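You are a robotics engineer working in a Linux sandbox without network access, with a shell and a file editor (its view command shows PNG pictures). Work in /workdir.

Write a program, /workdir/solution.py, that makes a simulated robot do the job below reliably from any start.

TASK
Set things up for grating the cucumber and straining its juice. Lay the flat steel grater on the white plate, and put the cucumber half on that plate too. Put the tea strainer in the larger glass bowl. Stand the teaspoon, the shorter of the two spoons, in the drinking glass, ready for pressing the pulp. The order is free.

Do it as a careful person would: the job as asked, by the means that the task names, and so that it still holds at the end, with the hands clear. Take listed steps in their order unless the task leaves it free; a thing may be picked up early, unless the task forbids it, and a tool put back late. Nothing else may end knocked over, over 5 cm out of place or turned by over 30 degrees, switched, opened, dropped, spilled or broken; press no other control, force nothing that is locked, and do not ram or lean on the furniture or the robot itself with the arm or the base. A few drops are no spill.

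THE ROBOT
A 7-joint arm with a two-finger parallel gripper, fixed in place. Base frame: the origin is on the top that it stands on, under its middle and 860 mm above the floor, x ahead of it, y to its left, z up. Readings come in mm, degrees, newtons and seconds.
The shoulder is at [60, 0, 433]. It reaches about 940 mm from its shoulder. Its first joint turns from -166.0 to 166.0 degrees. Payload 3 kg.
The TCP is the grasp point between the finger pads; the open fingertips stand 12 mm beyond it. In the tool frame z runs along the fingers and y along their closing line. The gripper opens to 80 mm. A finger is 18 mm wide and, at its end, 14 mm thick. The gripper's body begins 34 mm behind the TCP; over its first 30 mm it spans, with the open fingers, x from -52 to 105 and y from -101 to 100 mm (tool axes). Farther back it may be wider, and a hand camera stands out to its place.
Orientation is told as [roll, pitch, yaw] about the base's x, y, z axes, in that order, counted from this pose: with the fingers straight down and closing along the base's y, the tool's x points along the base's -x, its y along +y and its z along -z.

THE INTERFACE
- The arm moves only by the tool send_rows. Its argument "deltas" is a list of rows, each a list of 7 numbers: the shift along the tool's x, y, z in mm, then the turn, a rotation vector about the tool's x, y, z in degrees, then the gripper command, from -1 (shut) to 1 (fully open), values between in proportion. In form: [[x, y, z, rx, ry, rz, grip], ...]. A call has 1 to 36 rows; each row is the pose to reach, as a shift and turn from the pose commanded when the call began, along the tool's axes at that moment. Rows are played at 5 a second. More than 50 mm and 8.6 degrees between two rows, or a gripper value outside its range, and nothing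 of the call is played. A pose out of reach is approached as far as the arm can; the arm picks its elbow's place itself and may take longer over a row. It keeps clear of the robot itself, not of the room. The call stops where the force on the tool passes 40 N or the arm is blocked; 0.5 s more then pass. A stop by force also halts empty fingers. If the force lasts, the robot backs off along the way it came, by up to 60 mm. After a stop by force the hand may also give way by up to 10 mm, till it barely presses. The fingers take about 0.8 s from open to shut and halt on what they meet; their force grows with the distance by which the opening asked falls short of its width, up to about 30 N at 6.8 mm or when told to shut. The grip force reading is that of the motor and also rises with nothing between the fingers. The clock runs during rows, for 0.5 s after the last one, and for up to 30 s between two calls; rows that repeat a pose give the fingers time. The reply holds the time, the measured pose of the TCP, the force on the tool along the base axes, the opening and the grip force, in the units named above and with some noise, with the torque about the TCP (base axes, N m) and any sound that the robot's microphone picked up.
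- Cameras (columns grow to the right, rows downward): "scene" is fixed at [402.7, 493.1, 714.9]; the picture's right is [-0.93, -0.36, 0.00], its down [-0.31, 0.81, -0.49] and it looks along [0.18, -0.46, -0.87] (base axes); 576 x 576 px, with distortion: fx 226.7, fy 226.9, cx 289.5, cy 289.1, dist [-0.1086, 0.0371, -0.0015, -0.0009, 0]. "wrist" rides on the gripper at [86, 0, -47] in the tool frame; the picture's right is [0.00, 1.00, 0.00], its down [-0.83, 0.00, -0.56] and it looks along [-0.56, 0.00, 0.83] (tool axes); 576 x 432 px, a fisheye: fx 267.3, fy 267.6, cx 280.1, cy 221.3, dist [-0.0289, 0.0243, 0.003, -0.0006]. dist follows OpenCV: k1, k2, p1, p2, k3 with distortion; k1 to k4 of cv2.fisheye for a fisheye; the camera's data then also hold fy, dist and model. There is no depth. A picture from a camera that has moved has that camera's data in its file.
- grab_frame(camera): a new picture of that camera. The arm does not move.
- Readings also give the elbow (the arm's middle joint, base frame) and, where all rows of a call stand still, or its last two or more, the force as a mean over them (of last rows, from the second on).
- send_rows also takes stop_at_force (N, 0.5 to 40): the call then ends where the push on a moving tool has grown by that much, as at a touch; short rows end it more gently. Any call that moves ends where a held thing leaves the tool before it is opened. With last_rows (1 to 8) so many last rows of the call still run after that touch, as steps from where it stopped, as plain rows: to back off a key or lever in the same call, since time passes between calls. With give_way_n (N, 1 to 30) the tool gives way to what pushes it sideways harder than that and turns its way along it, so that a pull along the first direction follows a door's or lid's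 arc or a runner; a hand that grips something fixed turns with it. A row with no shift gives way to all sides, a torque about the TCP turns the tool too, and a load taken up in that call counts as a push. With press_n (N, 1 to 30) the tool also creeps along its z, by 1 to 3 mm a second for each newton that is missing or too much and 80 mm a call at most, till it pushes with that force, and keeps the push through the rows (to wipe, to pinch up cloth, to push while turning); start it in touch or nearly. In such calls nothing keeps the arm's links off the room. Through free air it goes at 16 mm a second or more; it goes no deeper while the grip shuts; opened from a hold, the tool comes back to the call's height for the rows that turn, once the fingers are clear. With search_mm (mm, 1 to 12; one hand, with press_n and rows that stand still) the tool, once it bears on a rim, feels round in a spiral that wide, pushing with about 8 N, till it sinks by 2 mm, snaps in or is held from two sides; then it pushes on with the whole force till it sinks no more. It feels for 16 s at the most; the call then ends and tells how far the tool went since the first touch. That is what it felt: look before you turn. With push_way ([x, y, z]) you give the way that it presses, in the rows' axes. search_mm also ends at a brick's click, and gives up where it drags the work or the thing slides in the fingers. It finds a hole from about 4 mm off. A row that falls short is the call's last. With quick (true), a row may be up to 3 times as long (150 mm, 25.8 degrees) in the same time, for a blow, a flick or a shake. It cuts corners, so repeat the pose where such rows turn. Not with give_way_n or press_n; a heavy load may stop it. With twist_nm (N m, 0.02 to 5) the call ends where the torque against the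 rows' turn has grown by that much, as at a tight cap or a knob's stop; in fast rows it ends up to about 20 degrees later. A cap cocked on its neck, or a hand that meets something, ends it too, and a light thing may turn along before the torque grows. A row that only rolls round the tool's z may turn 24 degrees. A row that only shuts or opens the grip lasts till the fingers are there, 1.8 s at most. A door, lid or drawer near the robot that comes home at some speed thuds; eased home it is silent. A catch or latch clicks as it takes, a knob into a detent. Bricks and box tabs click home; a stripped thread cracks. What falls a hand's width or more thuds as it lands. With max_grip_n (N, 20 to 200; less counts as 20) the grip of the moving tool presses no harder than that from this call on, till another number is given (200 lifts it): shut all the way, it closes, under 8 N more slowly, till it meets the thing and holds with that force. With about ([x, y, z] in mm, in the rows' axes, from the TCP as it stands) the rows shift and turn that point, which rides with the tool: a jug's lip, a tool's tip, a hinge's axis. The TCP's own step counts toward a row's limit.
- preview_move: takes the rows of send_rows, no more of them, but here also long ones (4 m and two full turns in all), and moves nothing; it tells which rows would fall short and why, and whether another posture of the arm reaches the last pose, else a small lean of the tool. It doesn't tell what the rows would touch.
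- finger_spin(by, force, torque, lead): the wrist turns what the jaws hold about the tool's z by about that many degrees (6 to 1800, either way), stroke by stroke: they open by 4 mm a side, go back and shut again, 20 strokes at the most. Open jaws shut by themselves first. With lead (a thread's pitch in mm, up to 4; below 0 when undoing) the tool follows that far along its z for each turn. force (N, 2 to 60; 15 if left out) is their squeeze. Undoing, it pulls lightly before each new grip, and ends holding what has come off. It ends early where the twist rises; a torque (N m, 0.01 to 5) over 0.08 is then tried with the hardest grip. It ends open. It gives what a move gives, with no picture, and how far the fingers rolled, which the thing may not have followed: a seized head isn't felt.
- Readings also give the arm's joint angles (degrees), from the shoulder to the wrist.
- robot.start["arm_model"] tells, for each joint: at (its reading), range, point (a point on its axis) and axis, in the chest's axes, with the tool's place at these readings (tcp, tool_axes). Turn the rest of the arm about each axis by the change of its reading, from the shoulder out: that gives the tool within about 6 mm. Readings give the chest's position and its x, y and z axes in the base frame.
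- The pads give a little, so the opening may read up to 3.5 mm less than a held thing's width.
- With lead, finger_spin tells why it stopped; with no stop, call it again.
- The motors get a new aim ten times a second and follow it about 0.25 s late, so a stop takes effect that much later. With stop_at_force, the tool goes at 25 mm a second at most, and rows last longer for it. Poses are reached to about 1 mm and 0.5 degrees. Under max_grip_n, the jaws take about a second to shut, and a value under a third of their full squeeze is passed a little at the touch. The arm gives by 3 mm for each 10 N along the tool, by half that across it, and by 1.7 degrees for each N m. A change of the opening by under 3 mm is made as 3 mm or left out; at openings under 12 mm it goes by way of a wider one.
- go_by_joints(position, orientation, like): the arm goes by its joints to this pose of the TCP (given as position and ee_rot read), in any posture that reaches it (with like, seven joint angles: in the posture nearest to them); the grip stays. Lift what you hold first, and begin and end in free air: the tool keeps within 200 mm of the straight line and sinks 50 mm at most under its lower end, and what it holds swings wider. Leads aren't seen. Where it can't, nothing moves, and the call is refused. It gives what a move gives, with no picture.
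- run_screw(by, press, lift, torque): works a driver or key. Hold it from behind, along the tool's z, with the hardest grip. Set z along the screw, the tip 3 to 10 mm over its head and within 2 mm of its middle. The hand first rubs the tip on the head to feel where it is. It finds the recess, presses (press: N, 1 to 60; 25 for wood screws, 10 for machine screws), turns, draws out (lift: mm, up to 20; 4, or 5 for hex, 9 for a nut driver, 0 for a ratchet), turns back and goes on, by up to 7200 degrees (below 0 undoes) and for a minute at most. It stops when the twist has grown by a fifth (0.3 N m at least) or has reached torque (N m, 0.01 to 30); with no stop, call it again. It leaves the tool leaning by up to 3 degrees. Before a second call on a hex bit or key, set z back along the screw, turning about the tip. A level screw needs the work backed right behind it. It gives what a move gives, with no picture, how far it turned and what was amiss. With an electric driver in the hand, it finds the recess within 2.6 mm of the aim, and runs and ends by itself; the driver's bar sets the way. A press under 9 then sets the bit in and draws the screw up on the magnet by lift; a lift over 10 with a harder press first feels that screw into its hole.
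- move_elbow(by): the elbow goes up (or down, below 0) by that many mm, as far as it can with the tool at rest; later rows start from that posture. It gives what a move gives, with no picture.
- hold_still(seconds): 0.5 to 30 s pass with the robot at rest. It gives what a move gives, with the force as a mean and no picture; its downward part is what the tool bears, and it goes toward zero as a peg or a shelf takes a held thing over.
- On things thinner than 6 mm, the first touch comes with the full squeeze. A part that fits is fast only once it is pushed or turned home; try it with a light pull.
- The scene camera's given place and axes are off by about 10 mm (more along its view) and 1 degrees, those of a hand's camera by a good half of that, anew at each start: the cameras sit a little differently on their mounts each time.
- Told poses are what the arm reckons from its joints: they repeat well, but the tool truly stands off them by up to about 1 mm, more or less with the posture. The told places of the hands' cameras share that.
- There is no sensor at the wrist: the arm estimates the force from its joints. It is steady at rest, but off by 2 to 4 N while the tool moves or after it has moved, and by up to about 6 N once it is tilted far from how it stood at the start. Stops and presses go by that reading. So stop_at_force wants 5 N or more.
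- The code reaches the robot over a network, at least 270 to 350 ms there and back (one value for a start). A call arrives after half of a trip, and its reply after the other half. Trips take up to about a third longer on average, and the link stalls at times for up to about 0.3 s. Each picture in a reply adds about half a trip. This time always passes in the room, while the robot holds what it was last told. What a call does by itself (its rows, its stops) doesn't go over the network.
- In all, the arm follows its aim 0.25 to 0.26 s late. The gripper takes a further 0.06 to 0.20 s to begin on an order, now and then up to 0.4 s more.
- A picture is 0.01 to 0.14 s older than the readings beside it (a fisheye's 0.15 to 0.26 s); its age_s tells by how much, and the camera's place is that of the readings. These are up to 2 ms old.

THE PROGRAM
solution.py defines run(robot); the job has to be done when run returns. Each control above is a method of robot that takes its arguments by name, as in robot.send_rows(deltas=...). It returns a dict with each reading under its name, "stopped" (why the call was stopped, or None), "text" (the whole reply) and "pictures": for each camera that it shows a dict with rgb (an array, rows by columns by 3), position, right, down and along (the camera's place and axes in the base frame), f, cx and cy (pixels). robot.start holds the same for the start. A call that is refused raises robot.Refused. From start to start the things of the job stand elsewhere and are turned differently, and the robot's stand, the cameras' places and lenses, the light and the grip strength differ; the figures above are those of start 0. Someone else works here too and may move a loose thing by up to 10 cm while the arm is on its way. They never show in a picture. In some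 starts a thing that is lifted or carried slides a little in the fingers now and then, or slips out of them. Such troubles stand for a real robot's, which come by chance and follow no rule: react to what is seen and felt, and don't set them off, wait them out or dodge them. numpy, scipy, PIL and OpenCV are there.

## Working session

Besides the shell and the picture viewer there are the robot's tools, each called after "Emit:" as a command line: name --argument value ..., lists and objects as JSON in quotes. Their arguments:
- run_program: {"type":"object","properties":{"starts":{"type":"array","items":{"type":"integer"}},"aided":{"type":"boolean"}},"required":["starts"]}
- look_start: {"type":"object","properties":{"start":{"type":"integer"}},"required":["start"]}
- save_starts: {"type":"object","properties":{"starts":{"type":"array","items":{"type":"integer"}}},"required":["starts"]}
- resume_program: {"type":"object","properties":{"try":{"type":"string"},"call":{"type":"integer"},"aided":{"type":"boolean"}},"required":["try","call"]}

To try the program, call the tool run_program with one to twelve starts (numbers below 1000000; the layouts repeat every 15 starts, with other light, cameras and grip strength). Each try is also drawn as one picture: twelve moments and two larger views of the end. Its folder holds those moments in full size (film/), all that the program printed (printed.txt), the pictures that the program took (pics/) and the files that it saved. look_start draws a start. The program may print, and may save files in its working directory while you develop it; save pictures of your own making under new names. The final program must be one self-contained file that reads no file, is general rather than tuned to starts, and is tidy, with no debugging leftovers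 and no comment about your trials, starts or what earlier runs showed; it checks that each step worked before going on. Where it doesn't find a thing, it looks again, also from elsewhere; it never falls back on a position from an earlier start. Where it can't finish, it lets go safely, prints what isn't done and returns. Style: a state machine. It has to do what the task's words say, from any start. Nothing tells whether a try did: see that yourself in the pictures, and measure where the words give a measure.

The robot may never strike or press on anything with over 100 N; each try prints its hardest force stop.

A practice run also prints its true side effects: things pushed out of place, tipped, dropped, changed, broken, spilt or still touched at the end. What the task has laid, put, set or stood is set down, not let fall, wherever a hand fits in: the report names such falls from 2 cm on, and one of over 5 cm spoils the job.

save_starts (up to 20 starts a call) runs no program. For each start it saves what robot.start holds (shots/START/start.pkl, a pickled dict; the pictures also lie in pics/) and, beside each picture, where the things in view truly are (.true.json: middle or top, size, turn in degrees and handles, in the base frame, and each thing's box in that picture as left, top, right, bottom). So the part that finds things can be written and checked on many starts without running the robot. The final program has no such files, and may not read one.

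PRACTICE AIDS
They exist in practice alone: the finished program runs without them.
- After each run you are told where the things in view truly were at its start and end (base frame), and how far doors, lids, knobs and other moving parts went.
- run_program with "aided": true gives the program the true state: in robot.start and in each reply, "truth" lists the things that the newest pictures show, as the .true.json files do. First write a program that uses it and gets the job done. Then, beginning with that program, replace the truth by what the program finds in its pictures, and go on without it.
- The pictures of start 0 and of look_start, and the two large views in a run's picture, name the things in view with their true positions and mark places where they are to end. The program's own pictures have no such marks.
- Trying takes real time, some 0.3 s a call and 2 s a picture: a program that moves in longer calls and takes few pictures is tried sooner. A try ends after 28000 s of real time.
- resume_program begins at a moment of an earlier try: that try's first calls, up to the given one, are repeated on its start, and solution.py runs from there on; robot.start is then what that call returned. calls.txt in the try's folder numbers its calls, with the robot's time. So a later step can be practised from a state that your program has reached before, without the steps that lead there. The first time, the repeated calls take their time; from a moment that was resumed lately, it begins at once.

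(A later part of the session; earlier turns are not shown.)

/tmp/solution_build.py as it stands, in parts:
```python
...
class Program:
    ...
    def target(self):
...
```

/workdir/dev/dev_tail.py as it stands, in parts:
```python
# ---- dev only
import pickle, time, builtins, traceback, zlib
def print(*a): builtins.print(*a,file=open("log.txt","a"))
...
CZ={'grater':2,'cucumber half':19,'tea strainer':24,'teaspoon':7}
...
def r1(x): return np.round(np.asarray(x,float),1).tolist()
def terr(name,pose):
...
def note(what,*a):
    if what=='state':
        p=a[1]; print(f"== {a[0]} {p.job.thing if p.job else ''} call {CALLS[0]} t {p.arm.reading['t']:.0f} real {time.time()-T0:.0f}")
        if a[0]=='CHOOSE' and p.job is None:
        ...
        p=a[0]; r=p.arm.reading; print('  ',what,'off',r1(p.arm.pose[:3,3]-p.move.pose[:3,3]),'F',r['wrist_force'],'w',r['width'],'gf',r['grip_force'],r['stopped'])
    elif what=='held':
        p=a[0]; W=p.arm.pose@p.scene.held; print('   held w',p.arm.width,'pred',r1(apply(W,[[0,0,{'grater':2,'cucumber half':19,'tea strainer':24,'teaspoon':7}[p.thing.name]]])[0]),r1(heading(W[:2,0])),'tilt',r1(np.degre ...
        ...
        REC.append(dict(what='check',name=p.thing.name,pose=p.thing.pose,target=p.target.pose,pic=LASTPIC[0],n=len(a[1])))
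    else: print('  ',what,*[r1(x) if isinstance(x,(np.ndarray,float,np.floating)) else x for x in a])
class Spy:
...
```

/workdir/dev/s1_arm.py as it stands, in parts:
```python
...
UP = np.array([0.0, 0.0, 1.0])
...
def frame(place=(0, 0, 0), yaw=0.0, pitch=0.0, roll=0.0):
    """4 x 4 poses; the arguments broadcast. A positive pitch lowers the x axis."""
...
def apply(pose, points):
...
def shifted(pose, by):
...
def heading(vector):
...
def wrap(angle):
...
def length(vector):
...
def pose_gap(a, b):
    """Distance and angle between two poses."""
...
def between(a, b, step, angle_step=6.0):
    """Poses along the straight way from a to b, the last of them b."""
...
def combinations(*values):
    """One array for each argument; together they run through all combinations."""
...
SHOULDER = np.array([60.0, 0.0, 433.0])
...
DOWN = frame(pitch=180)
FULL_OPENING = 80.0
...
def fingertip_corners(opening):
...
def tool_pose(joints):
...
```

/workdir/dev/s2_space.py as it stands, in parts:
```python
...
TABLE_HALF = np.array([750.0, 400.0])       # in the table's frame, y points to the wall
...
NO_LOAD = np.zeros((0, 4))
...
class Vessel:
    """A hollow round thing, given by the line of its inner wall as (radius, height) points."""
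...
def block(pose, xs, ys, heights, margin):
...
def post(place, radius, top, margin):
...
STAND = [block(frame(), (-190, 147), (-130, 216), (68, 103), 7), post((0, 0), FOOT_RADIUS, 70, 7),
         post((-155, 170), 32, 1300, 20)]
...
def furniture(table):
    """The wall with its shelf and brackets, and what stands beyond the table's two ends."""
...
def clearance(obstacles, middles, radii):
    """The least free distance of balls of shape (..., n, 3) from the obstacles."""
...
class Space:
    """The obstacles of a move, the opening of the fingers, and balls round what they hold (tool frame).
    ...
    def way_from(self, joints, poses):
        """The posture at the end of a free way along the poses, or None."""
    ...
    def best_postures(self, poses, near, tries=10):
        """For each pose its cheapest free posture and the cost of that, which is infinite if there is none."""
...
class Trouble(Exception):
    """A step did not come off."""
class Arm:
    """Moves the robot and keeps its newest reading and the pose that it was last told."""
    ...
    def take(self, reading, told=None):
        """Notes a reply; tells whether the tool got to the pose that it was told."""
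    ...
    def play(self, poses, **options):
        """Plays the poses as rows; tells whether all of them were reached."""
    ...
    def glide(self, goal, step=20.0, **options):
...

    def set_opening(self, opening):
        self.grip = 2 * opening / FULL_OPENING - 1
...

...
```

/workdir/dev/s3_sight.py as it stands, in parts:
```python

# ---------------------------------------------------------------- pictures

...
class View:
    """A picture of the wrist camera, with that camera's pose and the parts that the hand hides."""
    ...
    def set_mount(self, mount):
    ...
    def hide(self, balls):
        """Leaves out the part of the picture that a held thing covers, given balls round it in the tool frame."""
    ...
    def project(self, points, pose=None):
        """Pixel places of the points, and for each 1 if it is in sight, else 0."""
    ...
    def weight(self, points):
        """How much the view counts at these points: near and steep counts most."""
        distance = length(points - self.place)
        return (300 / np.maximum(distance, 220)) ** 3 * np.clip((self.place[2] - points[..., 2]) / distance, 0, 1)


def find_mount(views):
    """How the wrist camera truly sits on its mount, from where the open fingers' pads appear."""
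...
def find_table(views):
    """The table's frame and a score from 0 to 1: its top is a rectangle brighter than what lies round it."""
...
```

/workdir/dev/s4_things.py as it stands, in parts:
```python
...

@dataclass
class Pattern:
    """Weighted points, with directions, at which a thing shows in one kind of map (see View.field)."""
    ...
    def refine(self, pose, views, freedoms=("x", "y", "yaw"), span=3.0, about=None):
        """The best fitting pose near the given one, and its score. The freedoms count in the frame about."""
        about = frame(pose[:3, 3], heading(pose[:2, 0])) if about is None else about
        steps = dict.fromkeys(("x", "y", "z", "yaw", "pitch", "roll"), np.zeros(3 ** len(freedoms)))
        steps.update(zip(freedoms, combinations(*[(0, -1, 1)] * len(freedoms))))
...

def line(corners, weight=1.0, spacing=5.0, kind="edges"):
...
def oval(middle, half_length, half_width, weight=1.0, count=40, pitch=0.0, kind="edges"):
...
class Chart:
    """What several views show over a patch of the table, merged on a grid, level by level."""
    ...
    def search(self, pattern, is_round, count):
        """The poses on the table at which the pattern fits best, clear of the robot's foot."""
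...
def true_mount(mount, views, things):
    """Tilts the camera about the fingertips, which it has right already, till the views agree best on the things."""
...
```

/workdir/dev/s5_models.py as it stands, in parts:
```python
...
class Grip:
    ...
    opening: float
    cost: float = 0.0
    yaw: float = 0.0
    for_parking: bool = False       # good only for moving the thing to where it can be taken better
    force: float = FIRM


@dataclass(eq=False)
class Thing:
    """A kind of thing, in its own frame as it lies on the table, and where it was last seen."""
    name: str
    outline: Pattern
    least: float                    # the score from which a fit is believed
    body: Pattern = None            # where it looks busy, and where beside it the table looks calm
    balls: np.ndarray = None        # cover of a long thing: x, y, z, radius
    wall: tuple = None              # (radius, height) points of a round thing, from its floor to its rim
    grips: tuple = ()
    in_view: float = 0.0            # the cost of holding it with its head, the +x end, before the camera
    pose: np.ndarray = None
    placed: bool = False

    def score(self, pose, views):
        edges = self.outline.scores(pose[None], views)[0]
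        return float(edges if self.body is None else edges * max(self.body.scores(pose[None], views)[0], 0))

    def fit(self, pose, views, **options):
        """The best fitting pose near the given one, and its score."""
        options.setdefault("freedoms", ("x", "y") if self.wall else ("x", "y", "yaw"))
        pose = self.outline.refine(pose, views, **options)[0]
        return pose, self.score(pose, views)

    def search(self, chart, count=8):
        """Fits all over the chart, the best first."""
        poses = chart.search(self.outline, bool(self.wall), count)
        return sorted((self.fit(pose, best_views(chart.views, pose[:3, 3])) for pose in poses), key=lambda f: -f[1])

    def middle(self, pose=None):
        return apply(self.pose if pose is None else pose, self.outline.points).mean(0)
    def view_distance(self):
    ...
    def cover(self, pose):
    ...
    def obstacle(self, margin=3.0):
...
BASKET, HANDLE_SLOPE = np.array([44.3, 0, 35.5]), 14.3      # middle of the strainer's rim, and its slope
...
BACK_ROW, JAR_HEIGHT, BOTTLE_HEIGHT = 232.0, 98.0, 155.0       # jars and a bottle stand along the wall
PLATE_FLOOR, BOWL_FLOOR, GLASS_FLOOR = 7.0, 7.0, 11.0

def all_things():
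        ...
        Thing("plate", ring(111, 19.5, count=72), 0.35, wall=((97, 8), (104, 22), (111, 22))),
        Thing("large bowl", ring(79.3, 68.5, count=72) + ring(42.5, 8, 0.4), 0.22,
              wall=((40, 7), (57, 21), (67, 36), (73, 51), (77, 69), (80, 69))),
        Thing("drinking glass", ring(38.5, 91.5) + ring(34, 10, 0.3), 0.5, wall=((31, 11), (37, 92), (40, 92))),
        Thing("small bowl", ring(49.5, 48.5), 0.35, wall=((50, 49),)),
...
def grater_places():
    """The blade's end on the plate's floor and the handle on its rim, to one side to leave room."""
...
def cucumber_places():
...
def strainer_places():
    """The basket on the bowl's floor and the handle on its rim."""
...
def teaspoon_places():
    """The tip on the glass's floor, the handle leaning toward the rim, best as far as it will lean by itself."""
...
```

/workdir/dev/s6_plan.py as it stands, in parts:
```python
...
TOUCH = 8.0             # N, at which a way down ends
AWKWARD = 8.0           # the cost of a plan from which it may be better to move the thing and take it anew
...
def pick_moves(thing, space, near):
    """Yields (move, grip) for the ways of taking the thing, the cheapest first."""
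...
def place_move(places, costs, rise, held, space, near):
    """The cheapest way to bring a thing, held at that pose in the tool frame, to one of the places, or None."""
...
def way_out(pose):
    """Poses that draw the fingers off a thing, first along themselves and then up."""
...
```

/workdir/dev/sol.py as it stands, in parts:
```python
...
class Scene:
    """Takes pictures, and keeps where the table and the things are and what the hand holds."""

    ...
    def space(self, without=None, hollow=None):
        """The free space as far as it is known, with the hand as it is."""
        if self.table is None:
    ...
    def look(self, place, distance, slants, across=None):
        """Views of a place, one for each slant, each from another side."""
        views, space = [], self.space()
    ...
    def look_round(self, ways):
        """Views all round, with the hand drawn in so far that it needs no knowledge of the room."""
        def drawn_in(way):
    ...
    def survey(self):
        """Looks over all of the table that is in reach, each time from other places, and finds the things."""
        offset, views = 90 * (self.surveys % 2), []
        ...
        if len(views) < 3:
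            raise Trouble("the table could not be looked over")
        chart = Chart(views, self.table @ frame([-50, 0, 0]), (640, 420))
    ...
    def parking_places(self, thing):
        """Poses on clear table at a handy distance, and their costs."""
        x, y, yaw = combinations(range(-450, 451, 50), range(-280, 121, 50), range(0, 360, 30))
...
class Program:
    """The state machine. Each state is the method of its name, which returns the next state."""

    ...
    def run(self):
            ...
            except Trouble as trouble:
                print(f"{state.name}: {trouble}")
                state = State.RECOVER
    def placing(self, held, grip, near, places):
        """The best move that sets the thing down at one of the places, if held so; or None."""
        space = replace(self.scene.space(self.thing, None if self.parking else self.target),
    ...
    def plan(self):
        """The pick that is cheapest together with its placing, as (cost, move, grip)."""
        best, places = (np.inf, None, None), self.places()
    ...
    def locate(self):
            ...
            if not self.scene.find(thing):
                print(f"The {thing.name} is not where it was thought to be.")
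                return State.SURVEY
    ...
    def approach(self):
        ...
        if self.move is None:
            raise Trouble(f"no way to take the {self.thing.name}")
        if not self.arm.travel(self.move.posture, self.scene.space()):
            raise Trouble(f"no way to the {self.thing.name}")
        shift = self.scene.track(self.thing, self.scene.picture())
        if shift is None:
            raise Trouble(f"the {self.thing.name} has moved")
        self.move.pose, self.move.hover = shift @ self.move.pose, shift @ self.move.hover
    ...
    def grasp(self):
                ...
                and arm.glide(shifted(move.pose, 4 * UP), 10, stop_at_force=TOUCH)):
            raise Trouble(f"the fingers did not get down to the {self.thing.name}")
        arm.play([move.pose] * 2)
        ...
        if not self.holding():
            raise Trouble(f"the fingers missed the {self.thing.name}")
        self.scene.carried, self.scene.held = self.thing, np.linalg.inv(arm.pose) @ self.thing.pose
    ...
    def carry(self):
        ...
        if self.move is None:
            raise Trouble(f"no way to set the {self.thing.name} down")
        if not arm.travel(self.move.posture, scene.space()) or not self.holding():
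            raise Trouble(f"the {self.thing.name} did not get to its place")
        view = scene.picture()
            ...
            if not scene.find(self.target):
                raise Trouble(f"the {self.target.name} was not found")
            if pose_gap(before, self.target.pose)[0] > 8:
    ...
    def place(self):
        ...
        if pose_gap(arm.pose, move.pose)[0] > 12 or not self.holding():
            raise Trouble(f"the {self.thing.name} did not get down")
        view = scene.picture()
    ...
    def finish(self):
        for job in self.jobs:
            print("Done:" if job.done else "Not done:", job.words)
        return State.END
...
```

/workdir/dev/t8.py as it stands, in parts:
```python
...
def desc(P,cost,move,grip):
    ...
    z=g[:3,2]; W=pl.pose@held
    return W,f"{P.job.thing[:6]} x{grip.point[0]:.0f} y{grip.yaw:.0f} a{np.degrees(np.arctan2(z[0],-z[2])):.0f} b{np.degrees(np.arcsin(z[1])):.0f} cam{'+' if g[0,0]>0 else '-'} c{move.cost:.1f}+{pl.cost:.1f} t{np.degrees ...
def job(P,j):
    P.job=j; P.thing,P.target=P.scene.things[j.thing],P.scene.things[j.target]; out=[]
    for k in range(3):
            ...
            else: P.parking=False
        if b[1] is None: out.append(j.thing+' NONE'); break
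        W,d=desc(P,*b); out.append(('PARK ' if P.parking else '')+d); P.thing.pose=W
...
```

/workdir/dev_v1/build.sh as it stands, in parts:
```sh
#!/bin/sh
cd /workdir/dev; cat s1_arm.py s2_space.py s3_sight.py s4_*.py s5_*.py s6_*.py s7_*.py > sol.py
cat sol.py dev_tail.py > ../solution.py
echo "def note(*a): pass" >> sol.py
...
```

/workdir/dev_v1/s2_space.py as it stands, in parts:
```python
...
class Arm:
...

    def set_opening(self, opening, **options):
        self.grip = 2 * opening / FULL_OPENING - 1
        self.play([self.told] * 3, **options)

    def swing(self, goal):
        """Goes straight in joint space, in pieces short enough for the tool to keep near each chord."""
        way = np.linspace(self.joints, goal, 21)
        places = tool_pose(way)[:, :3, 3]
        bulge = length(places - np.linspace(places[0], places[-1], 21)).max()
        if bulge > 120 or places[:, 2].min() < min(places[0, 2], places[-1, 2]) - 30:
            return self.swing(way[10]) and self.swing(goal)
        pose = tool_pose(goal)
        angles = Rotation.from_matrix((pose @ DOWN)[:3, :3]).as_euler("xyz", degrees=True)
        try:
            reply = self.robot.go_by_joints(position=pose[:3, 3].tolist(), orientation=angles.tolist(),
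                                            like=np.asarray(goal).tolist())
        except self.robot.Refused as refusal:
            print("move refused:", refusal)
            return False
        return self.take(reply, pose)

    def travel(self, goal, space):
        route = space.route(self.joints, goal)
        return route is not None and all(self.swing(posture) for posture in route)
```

```bash
cd /workdir/dev && rm -rf ../dev_v2 && mkdir ../dev_v2 && cp s[1-7]_*.py dev_tail.py ../dev_v2/ && python - <<'E'
import re
def sub(f,a,b,n=1):
    s=open(f).read(); assert s.count(a)>=1,(f,a); open(f,'w').write(s.replace(a,b) if n==0 else s.replace(a,b,n))
s=open('s2_space.py').read()
i=s.index("    def set_opening(self, opening):")
s=s[:i]+'''    def set_opening(self, opening, **options):
        self.grip = 2 * opening / FULL_OPENING - 1
        return self.play([self.told] * 3, **options)

    def swing(self, goal, space, splits=2):
        """Goes straight in joint space, in pieces short enough for the tool to keep near each chord.

        A piece that is refused is halved, and in the end played as rows.
        """
        way = np.linspace(self.joints, goal, 21)
        poses = tool_pose(way)
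        places = poses[:, :3, 3]
        bulge = length(places - np.linspace(places[0], places[-1], 21)).max()
        if bulge > 120 or places[:, 2].min() < min(places[0, 2], places[-1, 2]) - 30:
            return self.swing(way[10], space, splits) and self.swing(goal, space, splits)
        angles = Rotation.from_matrix((poses[-1] @ DOWN)[:3, :3]).as_euler("xyz", degrees=True)
        try:
            return self.take(self.robot.go_by_joints(position=places[-1].tolist(), orientation=angles.tolist(),
                                                     like=way[-1].tolist()), poses[-1])
        except self.robot.Refused:
            note("refused", splits, self.joints, way[-1], places[0], places[-1])
            if splits:
                return self.swing(way[10], space, splits - 1) and self.swing(goal, space, splits - 1)
        rows = np.concatenate([between(a, b, 25) for a, b in zip([self.told, *poses[4:-1:4]], poses[4::4])])
        return space.way_from(self.joints, rows) is not None and self.play(rows)

    def travel(self, goal, space):
        route = space.route(self.joints, goal)
        if route is None:
            note("noroute", self.joints, goal)
        return route is not None and all(self.swing(posture, space) for posture in route)
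'''
open('s2_space.py','w').write(s)

sub('s3_sight.py','''        """How much the view counts at these points: near and steep counts most."""
        distance = length(points - self.place)
        return (300 / np.maximum(distance, 220)) ** 3 * np.clip((self.place[2] - points[..., 2]) / distance, 0, 1)
''','''        """How much the view counts at these points: the nearer the more, and from afar the steeper the more."""
        distance = length(points - self.place)
        steepness = np.maximum((self.place[2] - points[..., 2]) / distance, 2 - distance / 150)
        return (300 / np.maximum(distance, 220)) ** 3 * np.clip(steepness, 0, 1)

    def share_in_sight(self, points, tool):
        """What share of the points the camera would see with the tool at another pose."""
        return self.project(points, tool @ np.linalg.inv(self.tool) @ self.pose)[1].mean()
''')
sub('s5_models.py','''    def middle(self, pose=None):''','''    def fit_among(self, poses, views, count=4):
        """The best fit in all six freedoms near one of the poses, and the score of its outline."""
        poses = poses[np.argsort(-self.outline.scores(poses, views))[:count]]
        return max((self.outline.refine(pose, views, ALL_FREEDOMS) for pose in poses), key=lambda fit: fit[1])

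    def middle(self, pose=None):''')
sub('s4_things.py','''@dataclass
class Pattern:''','''ALL_FREEDOMS = ("x", "y", "z", "yaw", "pitch", "roll")


@dataclass
class Pattern:''')
sub('s4_things.py','''dict.fromkeys(("x", "y", "z", "yaw", "pitch", "roll"), np''','''dict.fromkeys(ALL_FREEDOMS, np''')
s=open('s5_models.py').read()
i=s.index("@dataclass(eq=False)\nclass Job:")
s=s[:i]+'''@dataclass(eq=False)
class Job:
    words: str
    thing: Thing
    target: Thing
    places: tuple                   # poses in which the thing may be let go, in the target's frame, and their costs
    rise: float                     # how far over its place the thing starts down
    spot: tuple                     # the point of the thing that has to end in the target,
    room: tuple                     # within this radius and under this height
    tries: int = 0

    def poses(self):
        return frame(self.target.pose[:3, 3]) @ self.places[0]

    def is_met_by(self, pose):
        spot = apply(pose, [self.spot])[0]
        return length(spot[:2] - self.target.pose[:2, 3]) < self.room[0] and spot[2] < self.room[1]


def all_jobs(things):
    return [Job("lay the grater on the plate", things["grater"], things["plate"],
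                grater_places(), 70, (35, 0, 2), (65, 45)),
            Job("put the cucumber half on the plate", things["cucumber half"], things["plate"],
                cucumber_places(), 70, (0, 0, 20), (88, 60)),
            Job("put the tea strainer in the larger bowl", things["tea strainer"], things["large bowl"],
                strainer_places(), 95, BASKET, (35, 62)),
            Job("stand the teaspoon in the glass", things["teaspoon"], things["drinking glass"],
                teaspoon_places(), 105, (47, 0, 10), (33, 55))]
'''
open('s5_models.py','w').write(s)
E
cat > s7_run.py <<'E'


# ---------------------------------------------------------------- what the robot knows of the table

PINCH = frame([0, 0, 6])        # about where the fingertips hold a thing, in the tool frame


class Scene:
    """Takes pictures, and keeps where the table and the things are and what the hand holds."""

    def __init__(self, arm):
        self.arm, self.things = arm, all_things()
        self.mount, self.table = frame(), None
        self.overview, self.guesses, self.surveys = [], {}, 0
        self.carried, self.held = None, None        # the thing in the hand, and its pose in the tool frame
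        self.view = None                            # the newest picture

    def space(self, without=None, hollow=None):
        """The free space as far as it is known, with the hand as it is."""
        if self.table is None:
            return Space([])
        obstacles, vessels = furniture(self.table), []
        for thing in self.things.values():
            if thing is hollow:
                vessels.append(Vessel(thing.pose[:3, 3], thing.wall, 1.0))
            elif thing.pose is not None and thing not in (without, self.carried):
                obstacles.append(thing.obstacle())
        bowl, glass, bottle = (self.things[name] for name in ("large bowl", "drinking glass", "bottle"))
        gap = -2000 if bowl.pose is None else (np.linalg.inv(self.table) @ bowl.pose)[0, 3]
        height = BOTTLE_HEIGHT if bowl.pose is None or bottle.pose is None else JAR_HEIGHT
        zones = [block(self.table, xs, (BACK_ROW, 400), (-50, height), 3)
                 for xs in ((-3000, gap - 125), (gap + 125, 3000))]
        if not self.overview:
            zones.append(block(self.table, (-750, 750), (-400, 400), (-50, BOTTLE_HEIGHT), 3))
        berths = [post(thing.pose[:3, 3], thing.wall[-1][0] + 70, HANDLE_HEIGHT if thing.filled else thing.wall[-1][1], 0)
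                  for thing in (bowl, glass) if thing.pose is not None]
        return Space(obstacles, zones, berths, vessels, self.arm.width, self.load())

    def load(self):
        return NO_LOAD if self.carried is None else self.carried.cover(self.held)

    def picture(self):
        picture = self.arm.robot.grab_frame(camera="wrist")["pictures"]["wrist"]
        self.view = View(picture, self.arm.pose, self.arm.width, self.mount)
        if self.carried is not None:
            self.follow_load(self.view)
            self.view.hide(self.load())
        return self.view

    def follow_load(self, view):
        """Sees how the held thing has slid and swung between the fingers."""
        x, z, pitch = combinations(range(-24, 25, 2), (-3, 0, 3, 6), range(-40, 41, 2))
        holds = PINCH @ frame(np.column_stack([x, 0 * x, z]), 0, pitch) @ np.linalg.inv(PINCH) @ self.held
        scores = self.carried.outline.scores(view.tool @ holds, [view])
        best = np.argmax(scores * (1 - 0.006 * abs(x) - 0.015 * abs(z) - 0.006 * abs(pitch)))
        note("hold", self, scores[best], (x[best], z[best], pitch[best]), holds[best])
        if self.carried.body is not None and scores[best] > self.carried.least:
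            self.held = holds[best]

    def look(self, place, distance, slants, across=None):
        """Views of a place, one for each slant, each from another side."""
        views, space = [], self.space()
        for slant in slants:
            others = [view.pose for view in views]
            for joints in viewpoints(place, distance, slant, others, space, self.arm.joints, across):
                if self.arm.travel(joints, space):
                    views.append(self.picture())
                    break
                self.check_load()
        return views

    def check_load(self):
        if self.carried is not None and self.arm.width < 0.5:
            raise Trouble(f"the {self.carried.name} has slipped out")

    def look_round(self, ways):
        """Views all round, with the hand drawn in so far that it needs no knowledge of the room."""
        def drawn_in(way):
            return frame(SHOULDER * (1, 1, 0), way) @ frame([340, 0, 320], 0, -10) @ DOWN

        arm, views, space = self.arm, [], Space([])
        now = heading(arm.pose[:3, 3] - SHOULDER)
        arm.glide(shifted(arm.pose, drawn_in(now)[:3, 3] - arm.pose[:3, 3]), 40)
        for way in sorted(ways, reverse=bool(now > 0)):
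            joints, costs = space.best_postures(drawn_in(way)[None], arm.joints)
            if np.isfinite(costs[0]) and arm.travel(joints[0], space):
                views.append(self.picture())
        return views

    def survey(self):
        """Looks over all of the table that is in reach, each time from other places, and finds the things."""
        offset, slant, views = 110 * (self.surveys % 2), 20 * (self.surveys % 3), []
        self.surveys += 1
        for row, y in enumerate((-270, -30, 200)):
            for x in np.arange(-560, 650, 240)[::-1 if row % 2 else 1] + offset:
                place = apply(self.table, [(x, y, 0)])[0]
                if 230 < length(place) and length(place - SHOULDER * (1, 1, 0)) < 1000:
                    views += self.look(place, 310, [slant])
        if len(views) < 3:
            raise Trouble("the table could not be looked over")
        chart = Chart(views, self.table, TABLE_HALF + 20)
        for thing in self.things.values():
            if not thing.placed:
                fits = thing.search(chart)
                self.guesses[thing] = [pose for pose, score in fits if score >= 0.4 * thing.least]
                if fits[0][1] >= thing.least:
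                    thing.pose = fits[0][0]
        marks = [self.things[name] for name in ("plate", "drinking glass", "grater")]
        marks = [thing for thing in marks if thing.pose is not None]
        if marks and not self.overview:
            self.mount = true_mount(self.mount, views, marks)
        self.overview = views

    def find(self, thing, slants=(0, 25)):
        """Looks closely where the thing was last seen, then where else it might be. Returns the views that show it."""
        seen = []
        guesses = ([] if thing.pose is None else [thing.pose]) + self.guesses.get(thing, [])
        while guesses and len(seen) < 4:
            guess = guesses.pop(0)
            middle = thing.middle(guess)
            if any(length(middle - place) < 50 for place in seen):
                continue
            seen.append(middle)
            views = self.look(middle, thing.view_distance(), slants, None if thing.wall else guess[:3, 0])
            if not views:
                continue
            pose, score = thing.search(Chart(views, frame(guess[:3, 3] * (1, 1, 0)), (150, 150)))[0]
            note("find", thing.name, pose, score)
            if length(thing.middle(pose) - middle) >= 50 and score >= 0.5 * thing.least:
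                guesses.insert(0, pose)
            elif score >= thing.least:
                thing.pose = pose
                return views
        return []

    def track(self, thing, least):
        """Takes a picture of a thing that should be where it was. Returns how it has shifted, or None if it's gone."""
        view = self.picture()
        pose, score = thing.fit(thing.pose, [view], span=4.0)
        rival, rival_score = thing.search(Chart([view], frame(thing.pose[:3, 3] * (1, 1, 0)), (110, 110)), 4)[0]
        note("track", thing.name, pose, score)
        note("rival", thing.name, rival, rival_score)
        if score < max(least, 0.7 * rival_score) or pose_gap(pose, thing.pose)[0] > 12:
            return None
        return pose @ np.linalg.inv(thing.pose)

    def parking_places(self, thing):
        """Poses on clear table at a handy distance, and their costs."""
        x, y, yaw = combinations(range(-650, 651, 50), range(-280, 121, 50), range(0, 360, 30))
        places = self.table @ frame(np.column_stack([x, y, 0 * x]), yaw)
        outward = places[:, :3, 3] - SHOULDER * (1, 1, 0)
        keep = (length(outward) > 300) & (length(outward) < 680) & (abs(x) < 600)
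        places, outward = places[keep], outward[keep]
        reach = thing.outline.reach()
        ground = (oval((0, 0, 3), reach + 15, 50, kind="busy") + oval((0, 0, 3), reach, 25, count=30)
                  + line([(-reach, 0, 3), (reach, 0, 3)], spacing=10))
        tall = [other.obstacle() for other in self.things.values() if other is not thing and other.pose is not None]
        room = clearance(tall + STAND, apply(places, [(-40, 0, 70), (0, 0, 70)]), np.zeros(2))
        costs = (60 * ground.scores(places, self.overview) + ((length(outward) - 500) / 150) ** 2
                 + (wrap(heading(places[:, :2, 0]) - heading(outward)) / 100) ** 2
                 + 4 * np.maximum(0, 1 - room / 130) ** 2 + length(places[:, :3, 3] - thing.pose[:3, 3]) / 250)
        best = np.argsort(costs)[:200]
        return shifted(places[best], 0.5 * UP), costs[best]


# ---------------------------------------------------------------- the program

class State(Enum):
    ORIENT = auto()         # find the camera's mount and the table
    SURVEY = auto()         # look over the table for all things
    CHOOSE = auto()         # take up the next job that isn't done
    LOCATE = auto()         # look closely at the job's target and thing
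    APPROACH = auto()       # plan, and hover over the thing
    GRASP = auto()          # take it and lift it
    SIGHT = auto()          # look at the target past the load
    CARRY = auto()          # hover over the thing's place
    PLACE = auto()          # set it down and draw back
    CHECK = auto()          # see whether it lies as asked
    RECOVER = auto()        # get the hand free after a trouble
    LET_GO = auto()         # set down a load that can't be brought anywhere
    REVIEW = auto()         # see whether all still holds
    FINISH = auto()
    END = auto()


MAX_TRIES, MAX_SURVEYS = 9, 5


class Program:
    """The state machine. Each state is the method of its name, which returns the next state."""

    def __init__(self, robot):
        self.arm = Arm(robot)
        self.scene = Scene(self.arm)
        self.jobs = all_jobs(self.scene.things)
        self.job = self.thing = self.target = self.move = self.grip = None
        self.parking = False        # whether the thing is on its way to a spot on the table, not to its target
        self.sighted = False        # whether the target has been looked at since the thing was taken
        self.snags = 0              # troubles since the thing was taken
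        self.reviews = 0

    def run(self):
        state = State.ORIENT
        while state is not State.END:
            note("state", state.name, self)
            try:
                state = getattr(self, state.name.lower())()
            except (Trouble, self.arm.robot.Refused) as trouble:
                print(f"{state.name}: {trouble}")
                state = State.FINISH if state in (State.ORIENT, State.LET_GO) else State.RECOVER

    def places(self):
        return self.scene.parking_places(self.thing) if self.parking else (self.job.poses(), self.job.places[1])

    def placing(self, held, grip, near, places):
        """The best move that sets the thing down at one of the places, if held so; or None."""
        space = replace(self.scene.space(self.thing, None if self.parking else self.target),
                        opening=min(grip.width + LET_GO, FULL_OPENING), load=self.thing.cover(held))
        return place_move(*places, 75 if self.parking else self.job.rise, held, space, near)

    def plan(self):
        """The pick that is cheapest together with its placing, as (cost, move, grip)."""
        best, places = (np.inf, None, None), self.places()
        for count, (move, grip) in enumerate(pick_moves(self.thing, self.scene.space(self.thing), self.arm.joints)):
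            if move.cost + 0.5 + places[1].min() > best[0] or count > (60 if best[1] is None else 25):
                break
            if grip.for_parking and not self.parking:
                continue
            placing = self.placing(np.linalg.inv(move.pose) @ self.thing.pose, grip, move.posture, places)
            if placing is not None and move.cost + placing.cost < best[0]:
                best = move.cost + placing.cost, move, grip
        return best

    def holding(self):
        return self.arm.grip == -1 and max(0.5, 0.6 * self.grip.width - 1) < self.arm.width < self.grip.width + 8

    def ensure_hold(self):
        if not self.holding():
            raise Trouble(f"the {self.thing.name} has slipped out")

    def see_placed(self, job, views):
        """Marks the job's thing as placed, or not, by what the views show in its target."""
        pose, score = job.thing.fit_among(np.concatenate([[job.thing.pose], job.poses()]), views)
        note("placed", job, pose, score, len(views))
        job.thing.placed = bool(score >= 0.05 and job.is_met_by(pose))
        if job.thing.placed:
            job.thing.pose = pose

    def orient(self):
        views = []
        for ways in ((-90, -30, 30, 90), (-60, 0, 60), (-120, -15, 120)):
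            views += self.scene.look_round(ways)
            mount = find_mount(views) if views else None
            if mount is not None:
                for view in views:
                    view.set_mount(mount)
                table, score = find_table(views)
                note("table", table[:3, 3], heading(table[:2, 0]), score)
                if score > 0.9:
                    self.scene.mount, self.scene.table = mount, table
                    return State.SURVEY
        raise Trouble("the table was not found")

    def survey(self):
        if self.scene.surveys < MAX_SURVEYS:
            self.scene.survey()
        return State.CHOOSE

    def choose(self):
        waiting = [job for job in self.jobs if not job.thing.placed and job.tries < MAX_TRIES]
        if not waiting:
            return State.REVIEW
        self.job = min(waiting, key=lambda job: job.tries // 4)
        self.job.tries += 1
        self.thing, self.target, self.move = self.job.thing, self.job.target, None
        return State.LOCATE

    def locate(self):
        self.arm.set_opening(FULL_OPENING)
        for thing in (self.target, self.thing):
            if not self.scene.find(thing):
                print(f"The {thing.name} is not where it was thought to be.")
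                return State.SURVEY
        return State.APPROACH

    def approach(self):
        self.parking = False
        cost, self.move, self.grip = self.plan()
        if cost > AWKWARD:
            self.parking = True
            parked = self.plan()
            self.parking = parked[0] < cost
            if self.parking:
                cost, self.move, self.grip = parked
        note("plan", cost, self)
        if self.move is None:
            raise Trouble(f"no way to take the {self.thing.name}")
        if not self.arm.travel(self.move.posture, self.scene.space()):
            raise Trouble(f"no way to the {self.thing.name}")
        shift = self.scene.track(self.thing, 0.7 * self.thing.least)
        if shift is None:
            raise Trouble(f"the {self.thing.name} has moved")
        self.thing.pose = shift @ self.thing.pose
        self.move.shift(shift)
        return State.GRASP

    def grasp(self):
        arm, scene, move = self.arm, self.scene, self.move
        halfway = shifted(move.pose, 0.45 * (move.hover - move.pose)[:3, 3])
        if not (arm.set_opening(self.grip.opening) and arm.glide(move.hover)
                and arm.glide(halfway, 10, stop_at_force=TOUCH)):
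            raise Trouble(f"the fingers did not get down to the {self.thing.name}")
        if scene.track(self.thing, 0.3 * self.thing.least) is None:
            raise Trouble(f"the {self.thing.name} has moved")
        if arm.glide(shifted(move.pose, 4 * UP), 10, stop_at_force=TOUCH):
            arm.glide(move.pose, 0.8, stop_at_force=TOUCH)
        note("down", self)
        if pose_gap(arm.pose, move.pose)[0] > 4:
            raise Trouble(f"the fingers did not get down to the {self.thing.name}")
        arm.set_opening(0, max_grip_n=self.grip.force)
        note("shut", self)
        if not self.holding():
            raise Trouble(f"the fingers missed the {self.thing.name}")
        scene.carried, scene.held = self.thing, np.linalg.inv(arm.pose) @ self.thing.pose
        self.sighted, self.snags = False, 0
        arm.glide(move.hover, 12)
        self.ensure_hold()
        scene.picture()
        return State.CARRY

    def sight(self):
        self.sighted = True
        if not self.scene.find(self.target, (10,)):
            raise Trouble(f"the {self.target.name} was not found")
        return State.CARRY

    def carry(self):
        arm, scene, held = self.arm, self.scene, self.scene.held
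        self.ensure_hold()
        self.move = self.placing(held, self.grip, arm.joints, self.places())
        if self.move is None:
            raise Trouble(f"no way to set the {self.thing.name} down")
        share = scene.view.share_in_sight(apply(self.target.pose, self.target.outline.points), self.move.hover)
        note("share", share, self.move.cost, self.move.posture)
        in_sight = not self.parking and share > 0.4
        if not (self.parking or in_sight or self.sighted):
            return State.SIGHT
        arrived = arm.travel(self.move.posture, scene.space())
        self.ensure_hold()
        if not arrived:
            raise Trouble(f"the {self.thing.name} did not get to its place")
        if in_sight:
            shift = scene.track(self.target, 0.6 * self.target.least)
            if shift is not None:
                self.target.pose = shift @ self.target.pose
                self.move.shift(shift)
            elif not self.sighted:
                return State.SIGHT
        else:
            scene.picture()
        if length(self.thing.cover(held) - scene.load()).max() > 7:
            raise Trouble(f"the {self.thing.name} has slid in the fingers")
        return State.PLACE

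    def place(self):
        arm, move, scene = self.arm, self.move, self.scene
        arm.glide(move.hover)
        note("way", self)
        arm.glide(move.pose, 10, stop_at_force=TOUCH)
        note("down", self)
        self.ensure_hold()
        if pose_gap(arm.pose, move.pose)[0] > 12:
            raise Trouble(f"the {self.thing.name} did not get down")
        note("bottom", self)
        self.release()
        return State.CHOOSE if self.parking else State.CHECK

    def release(self):
        arm, scene = self.arm, self.scene
        self.thing.pose, scene.carried = arm.pose @ scene.held, None
        arm.set_opening(min(self.grip.width + LET_GO, FULL_OPENING))
        arm.play(way_out(arm.told), stop_at_force=2 * TOUCH)

    def check(self):
        self.target.filled = True
        self.arm.set_opening(FULL_OPENING)
        views = self.scene.find(self.target)
        if not views:
            raise Trouble(f"the {self.target.name} was not found")
        for job in self.jobs:
            if job is self.job or (job.target is self.target and job.thing.placed):
                self.see_placed(job, views)
        return State.CHOOSE

    def recover(self):
        arm, scene = self.arm, self.scene
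        if scene.carried is not None and not self.holding():
            lost = arm.pose @ scene.held
            self.thing.pose, scene.carried = frame(lost[:3, 3] * (1, 1, 0), heading(lost[:2, 0])), None
        if scene.carried is None and arm.grip < 1:
            arm.set_opening(self.grip.opening)
        if self.move is not None and self.move.is_under_way(arm.pose):
            arm.glide(self.move.hover)
        if scene.carried is None:
            return State.CHOOSE
        self.snags += 1
        self.parking = self.parking or self.snags > 3
        if self.snags > 6:
            return State.LET_GO
        return State.CARRY if self.parking or self.snags == 1 else State.SIGHT

    def let_go(self):
        arm = self.arm
        lowest = apply(arm.pose, np.vstack([self.scene.load()[:, :3], fingertip_corners(arm.width)]))[:, 2].min()
        arm.glide(shifted(arm.told, -lowest * UP), 10, stop_at_force=TOUCH)
        self.release()
        return State.CHOOSE

    def review(self):
        return State.FINISH

    def finish(self):
        for job in self.jobs:
            print("Done:" if job.thing.placed else "Not done:", job.words)
        return State.END


def run(robot):
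    Program(robot).run()
E
python - <<'E'
def sub(f,a,b,n=1):
    s=open(f).read(); assert s.count(a)>=1,(f,a); open(f,'w').write(s.replace(a,b) if n==0 else s.replace(a,b,n))
sub('s6_plan.py','''    cost: float

''','''    cost: float

    def shift(self, matrix):
        self.pose, self.hover = matrix @ self.pose, matrix @ self.hover

    def is_under_way(self, pose):
        """Whether the tool stands on the way down from the hover pose."""
        way = between(self.hover, self.pose, 5)
        return length(way[:, :3, 3] - pose[:3, 3]).min() < 20 and pose[2, 3] < self.hover[2, 3] - 5

''')
sub('s5_models.py','''    placed: bool = False
''','''    placed: bool = False
    filled: bool = False
''')
sub('s5_models.py','''PLATE_FLOOR, BOWL''','''HANDLE_HEIGHT = 135.0       # how high a handle stands that leans in the bowl or the glass
PLATE_FLOOR, BOWL''')
s=open('dev_tail.py').read()
i=s.index("    elif what=='held':"); j=s.index("    else: print('  ',what,*[r1")
s=s[:i]+'''    elif what=='hold':
        S=a[0]; n=S.carried.name; W=S.arm.pose@a[3]; print('   hold w',S.arm.width,'score',round(float(a[1]),2),r1(a[2]),'fit',r1(apply(W,[[0,0,CZ[n]]])[0]),r1(heading(W[:2,0])),'tilt',r1(np.degrees(np.arccos(np.clip(W[2,2],-1,1)))),terr(n,W),'pic',LASTPIC[0])
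        REC.append(dict(what='held',name=n,held=S.held,pic=LASTPIC[0]))
    elif what=='way':
        p=a[0]
        if p.thing.name=='teaspoon' and not p.parking:
            p.arm.glide(shifted(p.move.pose,60*UP),10,stop_at_force=TOUCH); note('bottom',p)
    elif what=='bottom':
        p=a[0]; h=p.scene.held; p.scene.picture(); p.scene.held=h
        if not p.parking: REC.append(dict(what='bottom',name=p.thing.name,held=h,target=p.target.pose,pic=LASTPIC[0]))
    elif what=='placed':
        j=a[0]; W=a[1]; n=j.thing.name; print('   placed',n,'score',round(a[2],2),'met',j.is_met_by(W),r1(apply(W,[[0,0,CZ[n]]])[0]),r1(heading(W[:2,0])),'tilt',r1(np.degrees(np.arccos(np.clip(W[2,2],-1,1)))),terr(n,W),'pic',LASTPIC[0])
        REC.append(dict(what='check',name=n,pose=j.thing.pose,target=j.target.pose,pic=LASTPIC[0],n=a[3]))
'''+s[j:]
s=s.replace("{p.job.thing if p.job else ''}","{p.job.thing.name if p.job else ''}").replace("real {time.time()-T0:.0f}\")","real {time.time()-T0:.0f} MB {resource.getrusage(0).ru_maxrss//1000}\")").replace("traceback, zlib","traceback, resource")
s=s.replace("else: print('  ',what,*[r1(x) if isinstance(x,(np.ndarray,float,np.floating)) else x for x in a])","else: print('  ',what,*[r1(x) if isinstance(x,np.ndarray) else round(float(x),2) if isinstance(x,(float,np.floating)) else x for x in a])")
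open('dev_tail.py','w').write(s)
s=open('t8.py').read()
s=s.replace("P.job.thing[:6]","P.thing.name[:6]").replace("P.scene.things[j.thing],P.scene.things[j.target]","j.thing,j.target").replace("j.thing+' NONE'","j.thing.name+' NONE'")
open('t8.py','w').write(s)
E
./build.sh
(timeout 550 python t8.py 0 1 2 3 4 5 6 > /tmp/a.txt 2>&1 & timeout 550 python t8.py 7 8 9 10 11 12 13 14 > /tmp/b.txt 2>&1; wait; cat /tmp/a.txt /tmp/b.txt)
```

```text
0 grater x32 y0 a0 b-0 cam- c1.6+0.2 t4 | cucumb x8 y0 a-0 b0 cam+ c0.3+0.4 t0 | tea st x-10 y0 a15 b0 cam- c0.7+0.7 t18 | teaspo x-17 y0 a25 b4 cam+ c1.1+2.1 t36 5
1 grater x32 y0 a-15 b0 cam- c2.0+0.6 t19 | cucumb x8 y0 a0 b0 cam- c0.3+0.7 t0 | tea st x-10 y0 a0 b-0 cam- c0.3+1.1 t33 | teaspo x-38 y0 a25 b-0 cam+ c0.9+1.6 t36 6
2 grater x32 y0 a0 b-0 cam- c1.6+0.2 t4 | cucumb x8 y0 a-0 b0 cam+ c1.1+0.7 t0 | PARK tea st x44 y50 a-20 b-23 cam- c3.0+3.7 t30 > tea st x-10 y0 a15 b-0 cam- c0.5+0.7 t18 | teaspo x-48 y0 a15 b-0 cam- c2.1+0.9 t46 11
3 grater x32 y0 a-15 b-0 cam- c2.0+0.6 t19 | cucumb x8 y0 a-0 b0 cam+ c0.3+0.4 t0 | tea st x-10 y0 a0 b-4 cam- c1.4+1.5 t33 | teaspo x-38 y0 a25 b0 cam+ c0.9+1.3 t41 6
4 grater x32 y0 a0 b0 cam- c1.7+0.3 t4 | cucumb x8 y0 a0 b0 cam- c0.6+0.5 t0 | tea st x-10 y0 a0 b4 cam- c0.7+2.7 t33 | teaspo x-38 y0 a25 b-0 cam+ c0.8+1.5 t41 6
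5 grater x65 y0 a-15 b-0 cam- c3.5+0.7 t19 | cucumb x8 y0 a0 b-0 cam- c0.5+0.6 t0 | PARK tea st x44 y-50 a-31 b31 cam- c3.4+3.0 t43 > tea st x-10 y0 a0 b0 cam- c0.3+1.1 t33 | teaspo x-48 y0 a15 b-0 cam+ c1.2+1.0 t46 11
6 grater x32 y0 a0 b0 cam- c1.6+0.2 t4 | cucumb x8 y0 a0 b0 cam- c0.4+0.6 t0 | tea st x-10 y0 a15 b0 cam- c1.1+0.9 t18 | teaspo x-38 y0 a25 b0 cam+ c0.9+1.8 t36 5
7 grater x32 y0 a0 b0 cam- c1.8+0.2 t4 | cucumb x8 y0 a0 b-0 cam- c0.4+0.6 t0 | tea st x-10 y0 a15 b-0 cam- c1.2+0.8 t18 | teaspo x-48 y0 a15 b0 cam+ c1.3+1.5 t46 5
8 grater x-100 y0 a0 b0 cam- c6.0+0.2 t4 | cucumb x8 y0 a-0 b0 cam+ c0.3+0.4 t0 | tea st x-10 y0 a35 b0 cam+ c2.6+0.5 t2 | PARK teaspo x-17 y0 a-30 b-0 cam- c2.2+2.0 t30 > teaspo x-38 y0 a15 b0 cam+ c1.0+4.8 t71 7
9 grater x32 y0 a0 b-0 cam- c1.6+0.2 t4 | cucumb x8 y0 a-0 b0 cam+ c0.3+0.4 t0 | tea st x-10 y0 a15 b-4 cam- c1.1+1.3 t18 | teaspo x-17 y0 a15 b-0 cam+ c0.5+2.8 t46 6
10 grater x32 y0 a25 b0 cam+ c2.3+0.7 t21 | cucumb x8 y0 a35 b-0 cam+ c1.1+1.6 t35 | PARK tea st x44 y35 a-25 b-17 cam- c2.9+1.4 t30 > tea st x-10 y0 a0 b0 cam- c0.4+1.4 t33 | teaspo x-48 y0 a15 b-0 cam+ c1.2+1.3 t46 12
11 grater x32 y0 a25 b0 cam+ c2.9+0.7 t21 | cucumb x8 y0 a0 b-0 cam- c0.4+0.4 t0 | tea st x-10 y0 a15 b-0 cam- c1.8+1.2 t18 | teaspo x-38 y0 a25 b-0 cam+ c1.0+1.4 t41 6
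12 grater x32 y0 a0 b-0 cam- c1.5+0.2 t4 | cucumb x8 y0 a-0 b0 cam+ c0.3+0.6 t0 | PARK tea st x44 y-35 a-25 b17 cam- c3.6+2.2 t30 > tea st x-10 y0 a-0 b-0 cam- c0.3+2.6 t33 | PARK teaspo x-17 y0 a-0 b8 cam+ c2.3+1.8 t8 > teaspo x-38 y0 a15 b0 cam+ c0.9+3.8 t60 12
13 grater x32 y0 a0 b-0 cam- c1.7+0.3 t4 | cucumb x8 y0 a-0 b0 cam+ c0.4+0.5 t0 | tea st x-10 y0 a35 b0 cam+ c2.3+0.6 t2 | teaspo x-38 y0 a15 b0 cam+ c0.8+2.0 t51 6
14 grater x65 y0 a-15 b-0 cam- c3.0+0.4 t19 | cucumb x8 y0 a0 b-0 cam- c0.4+0.4 t0 | tea st x-10 y0 a-15 b0 cam- c2.2+2.2 t48 | teaspo x-17 y0 a15 b-4 cam+ c1.3+2.9 t46 4
```

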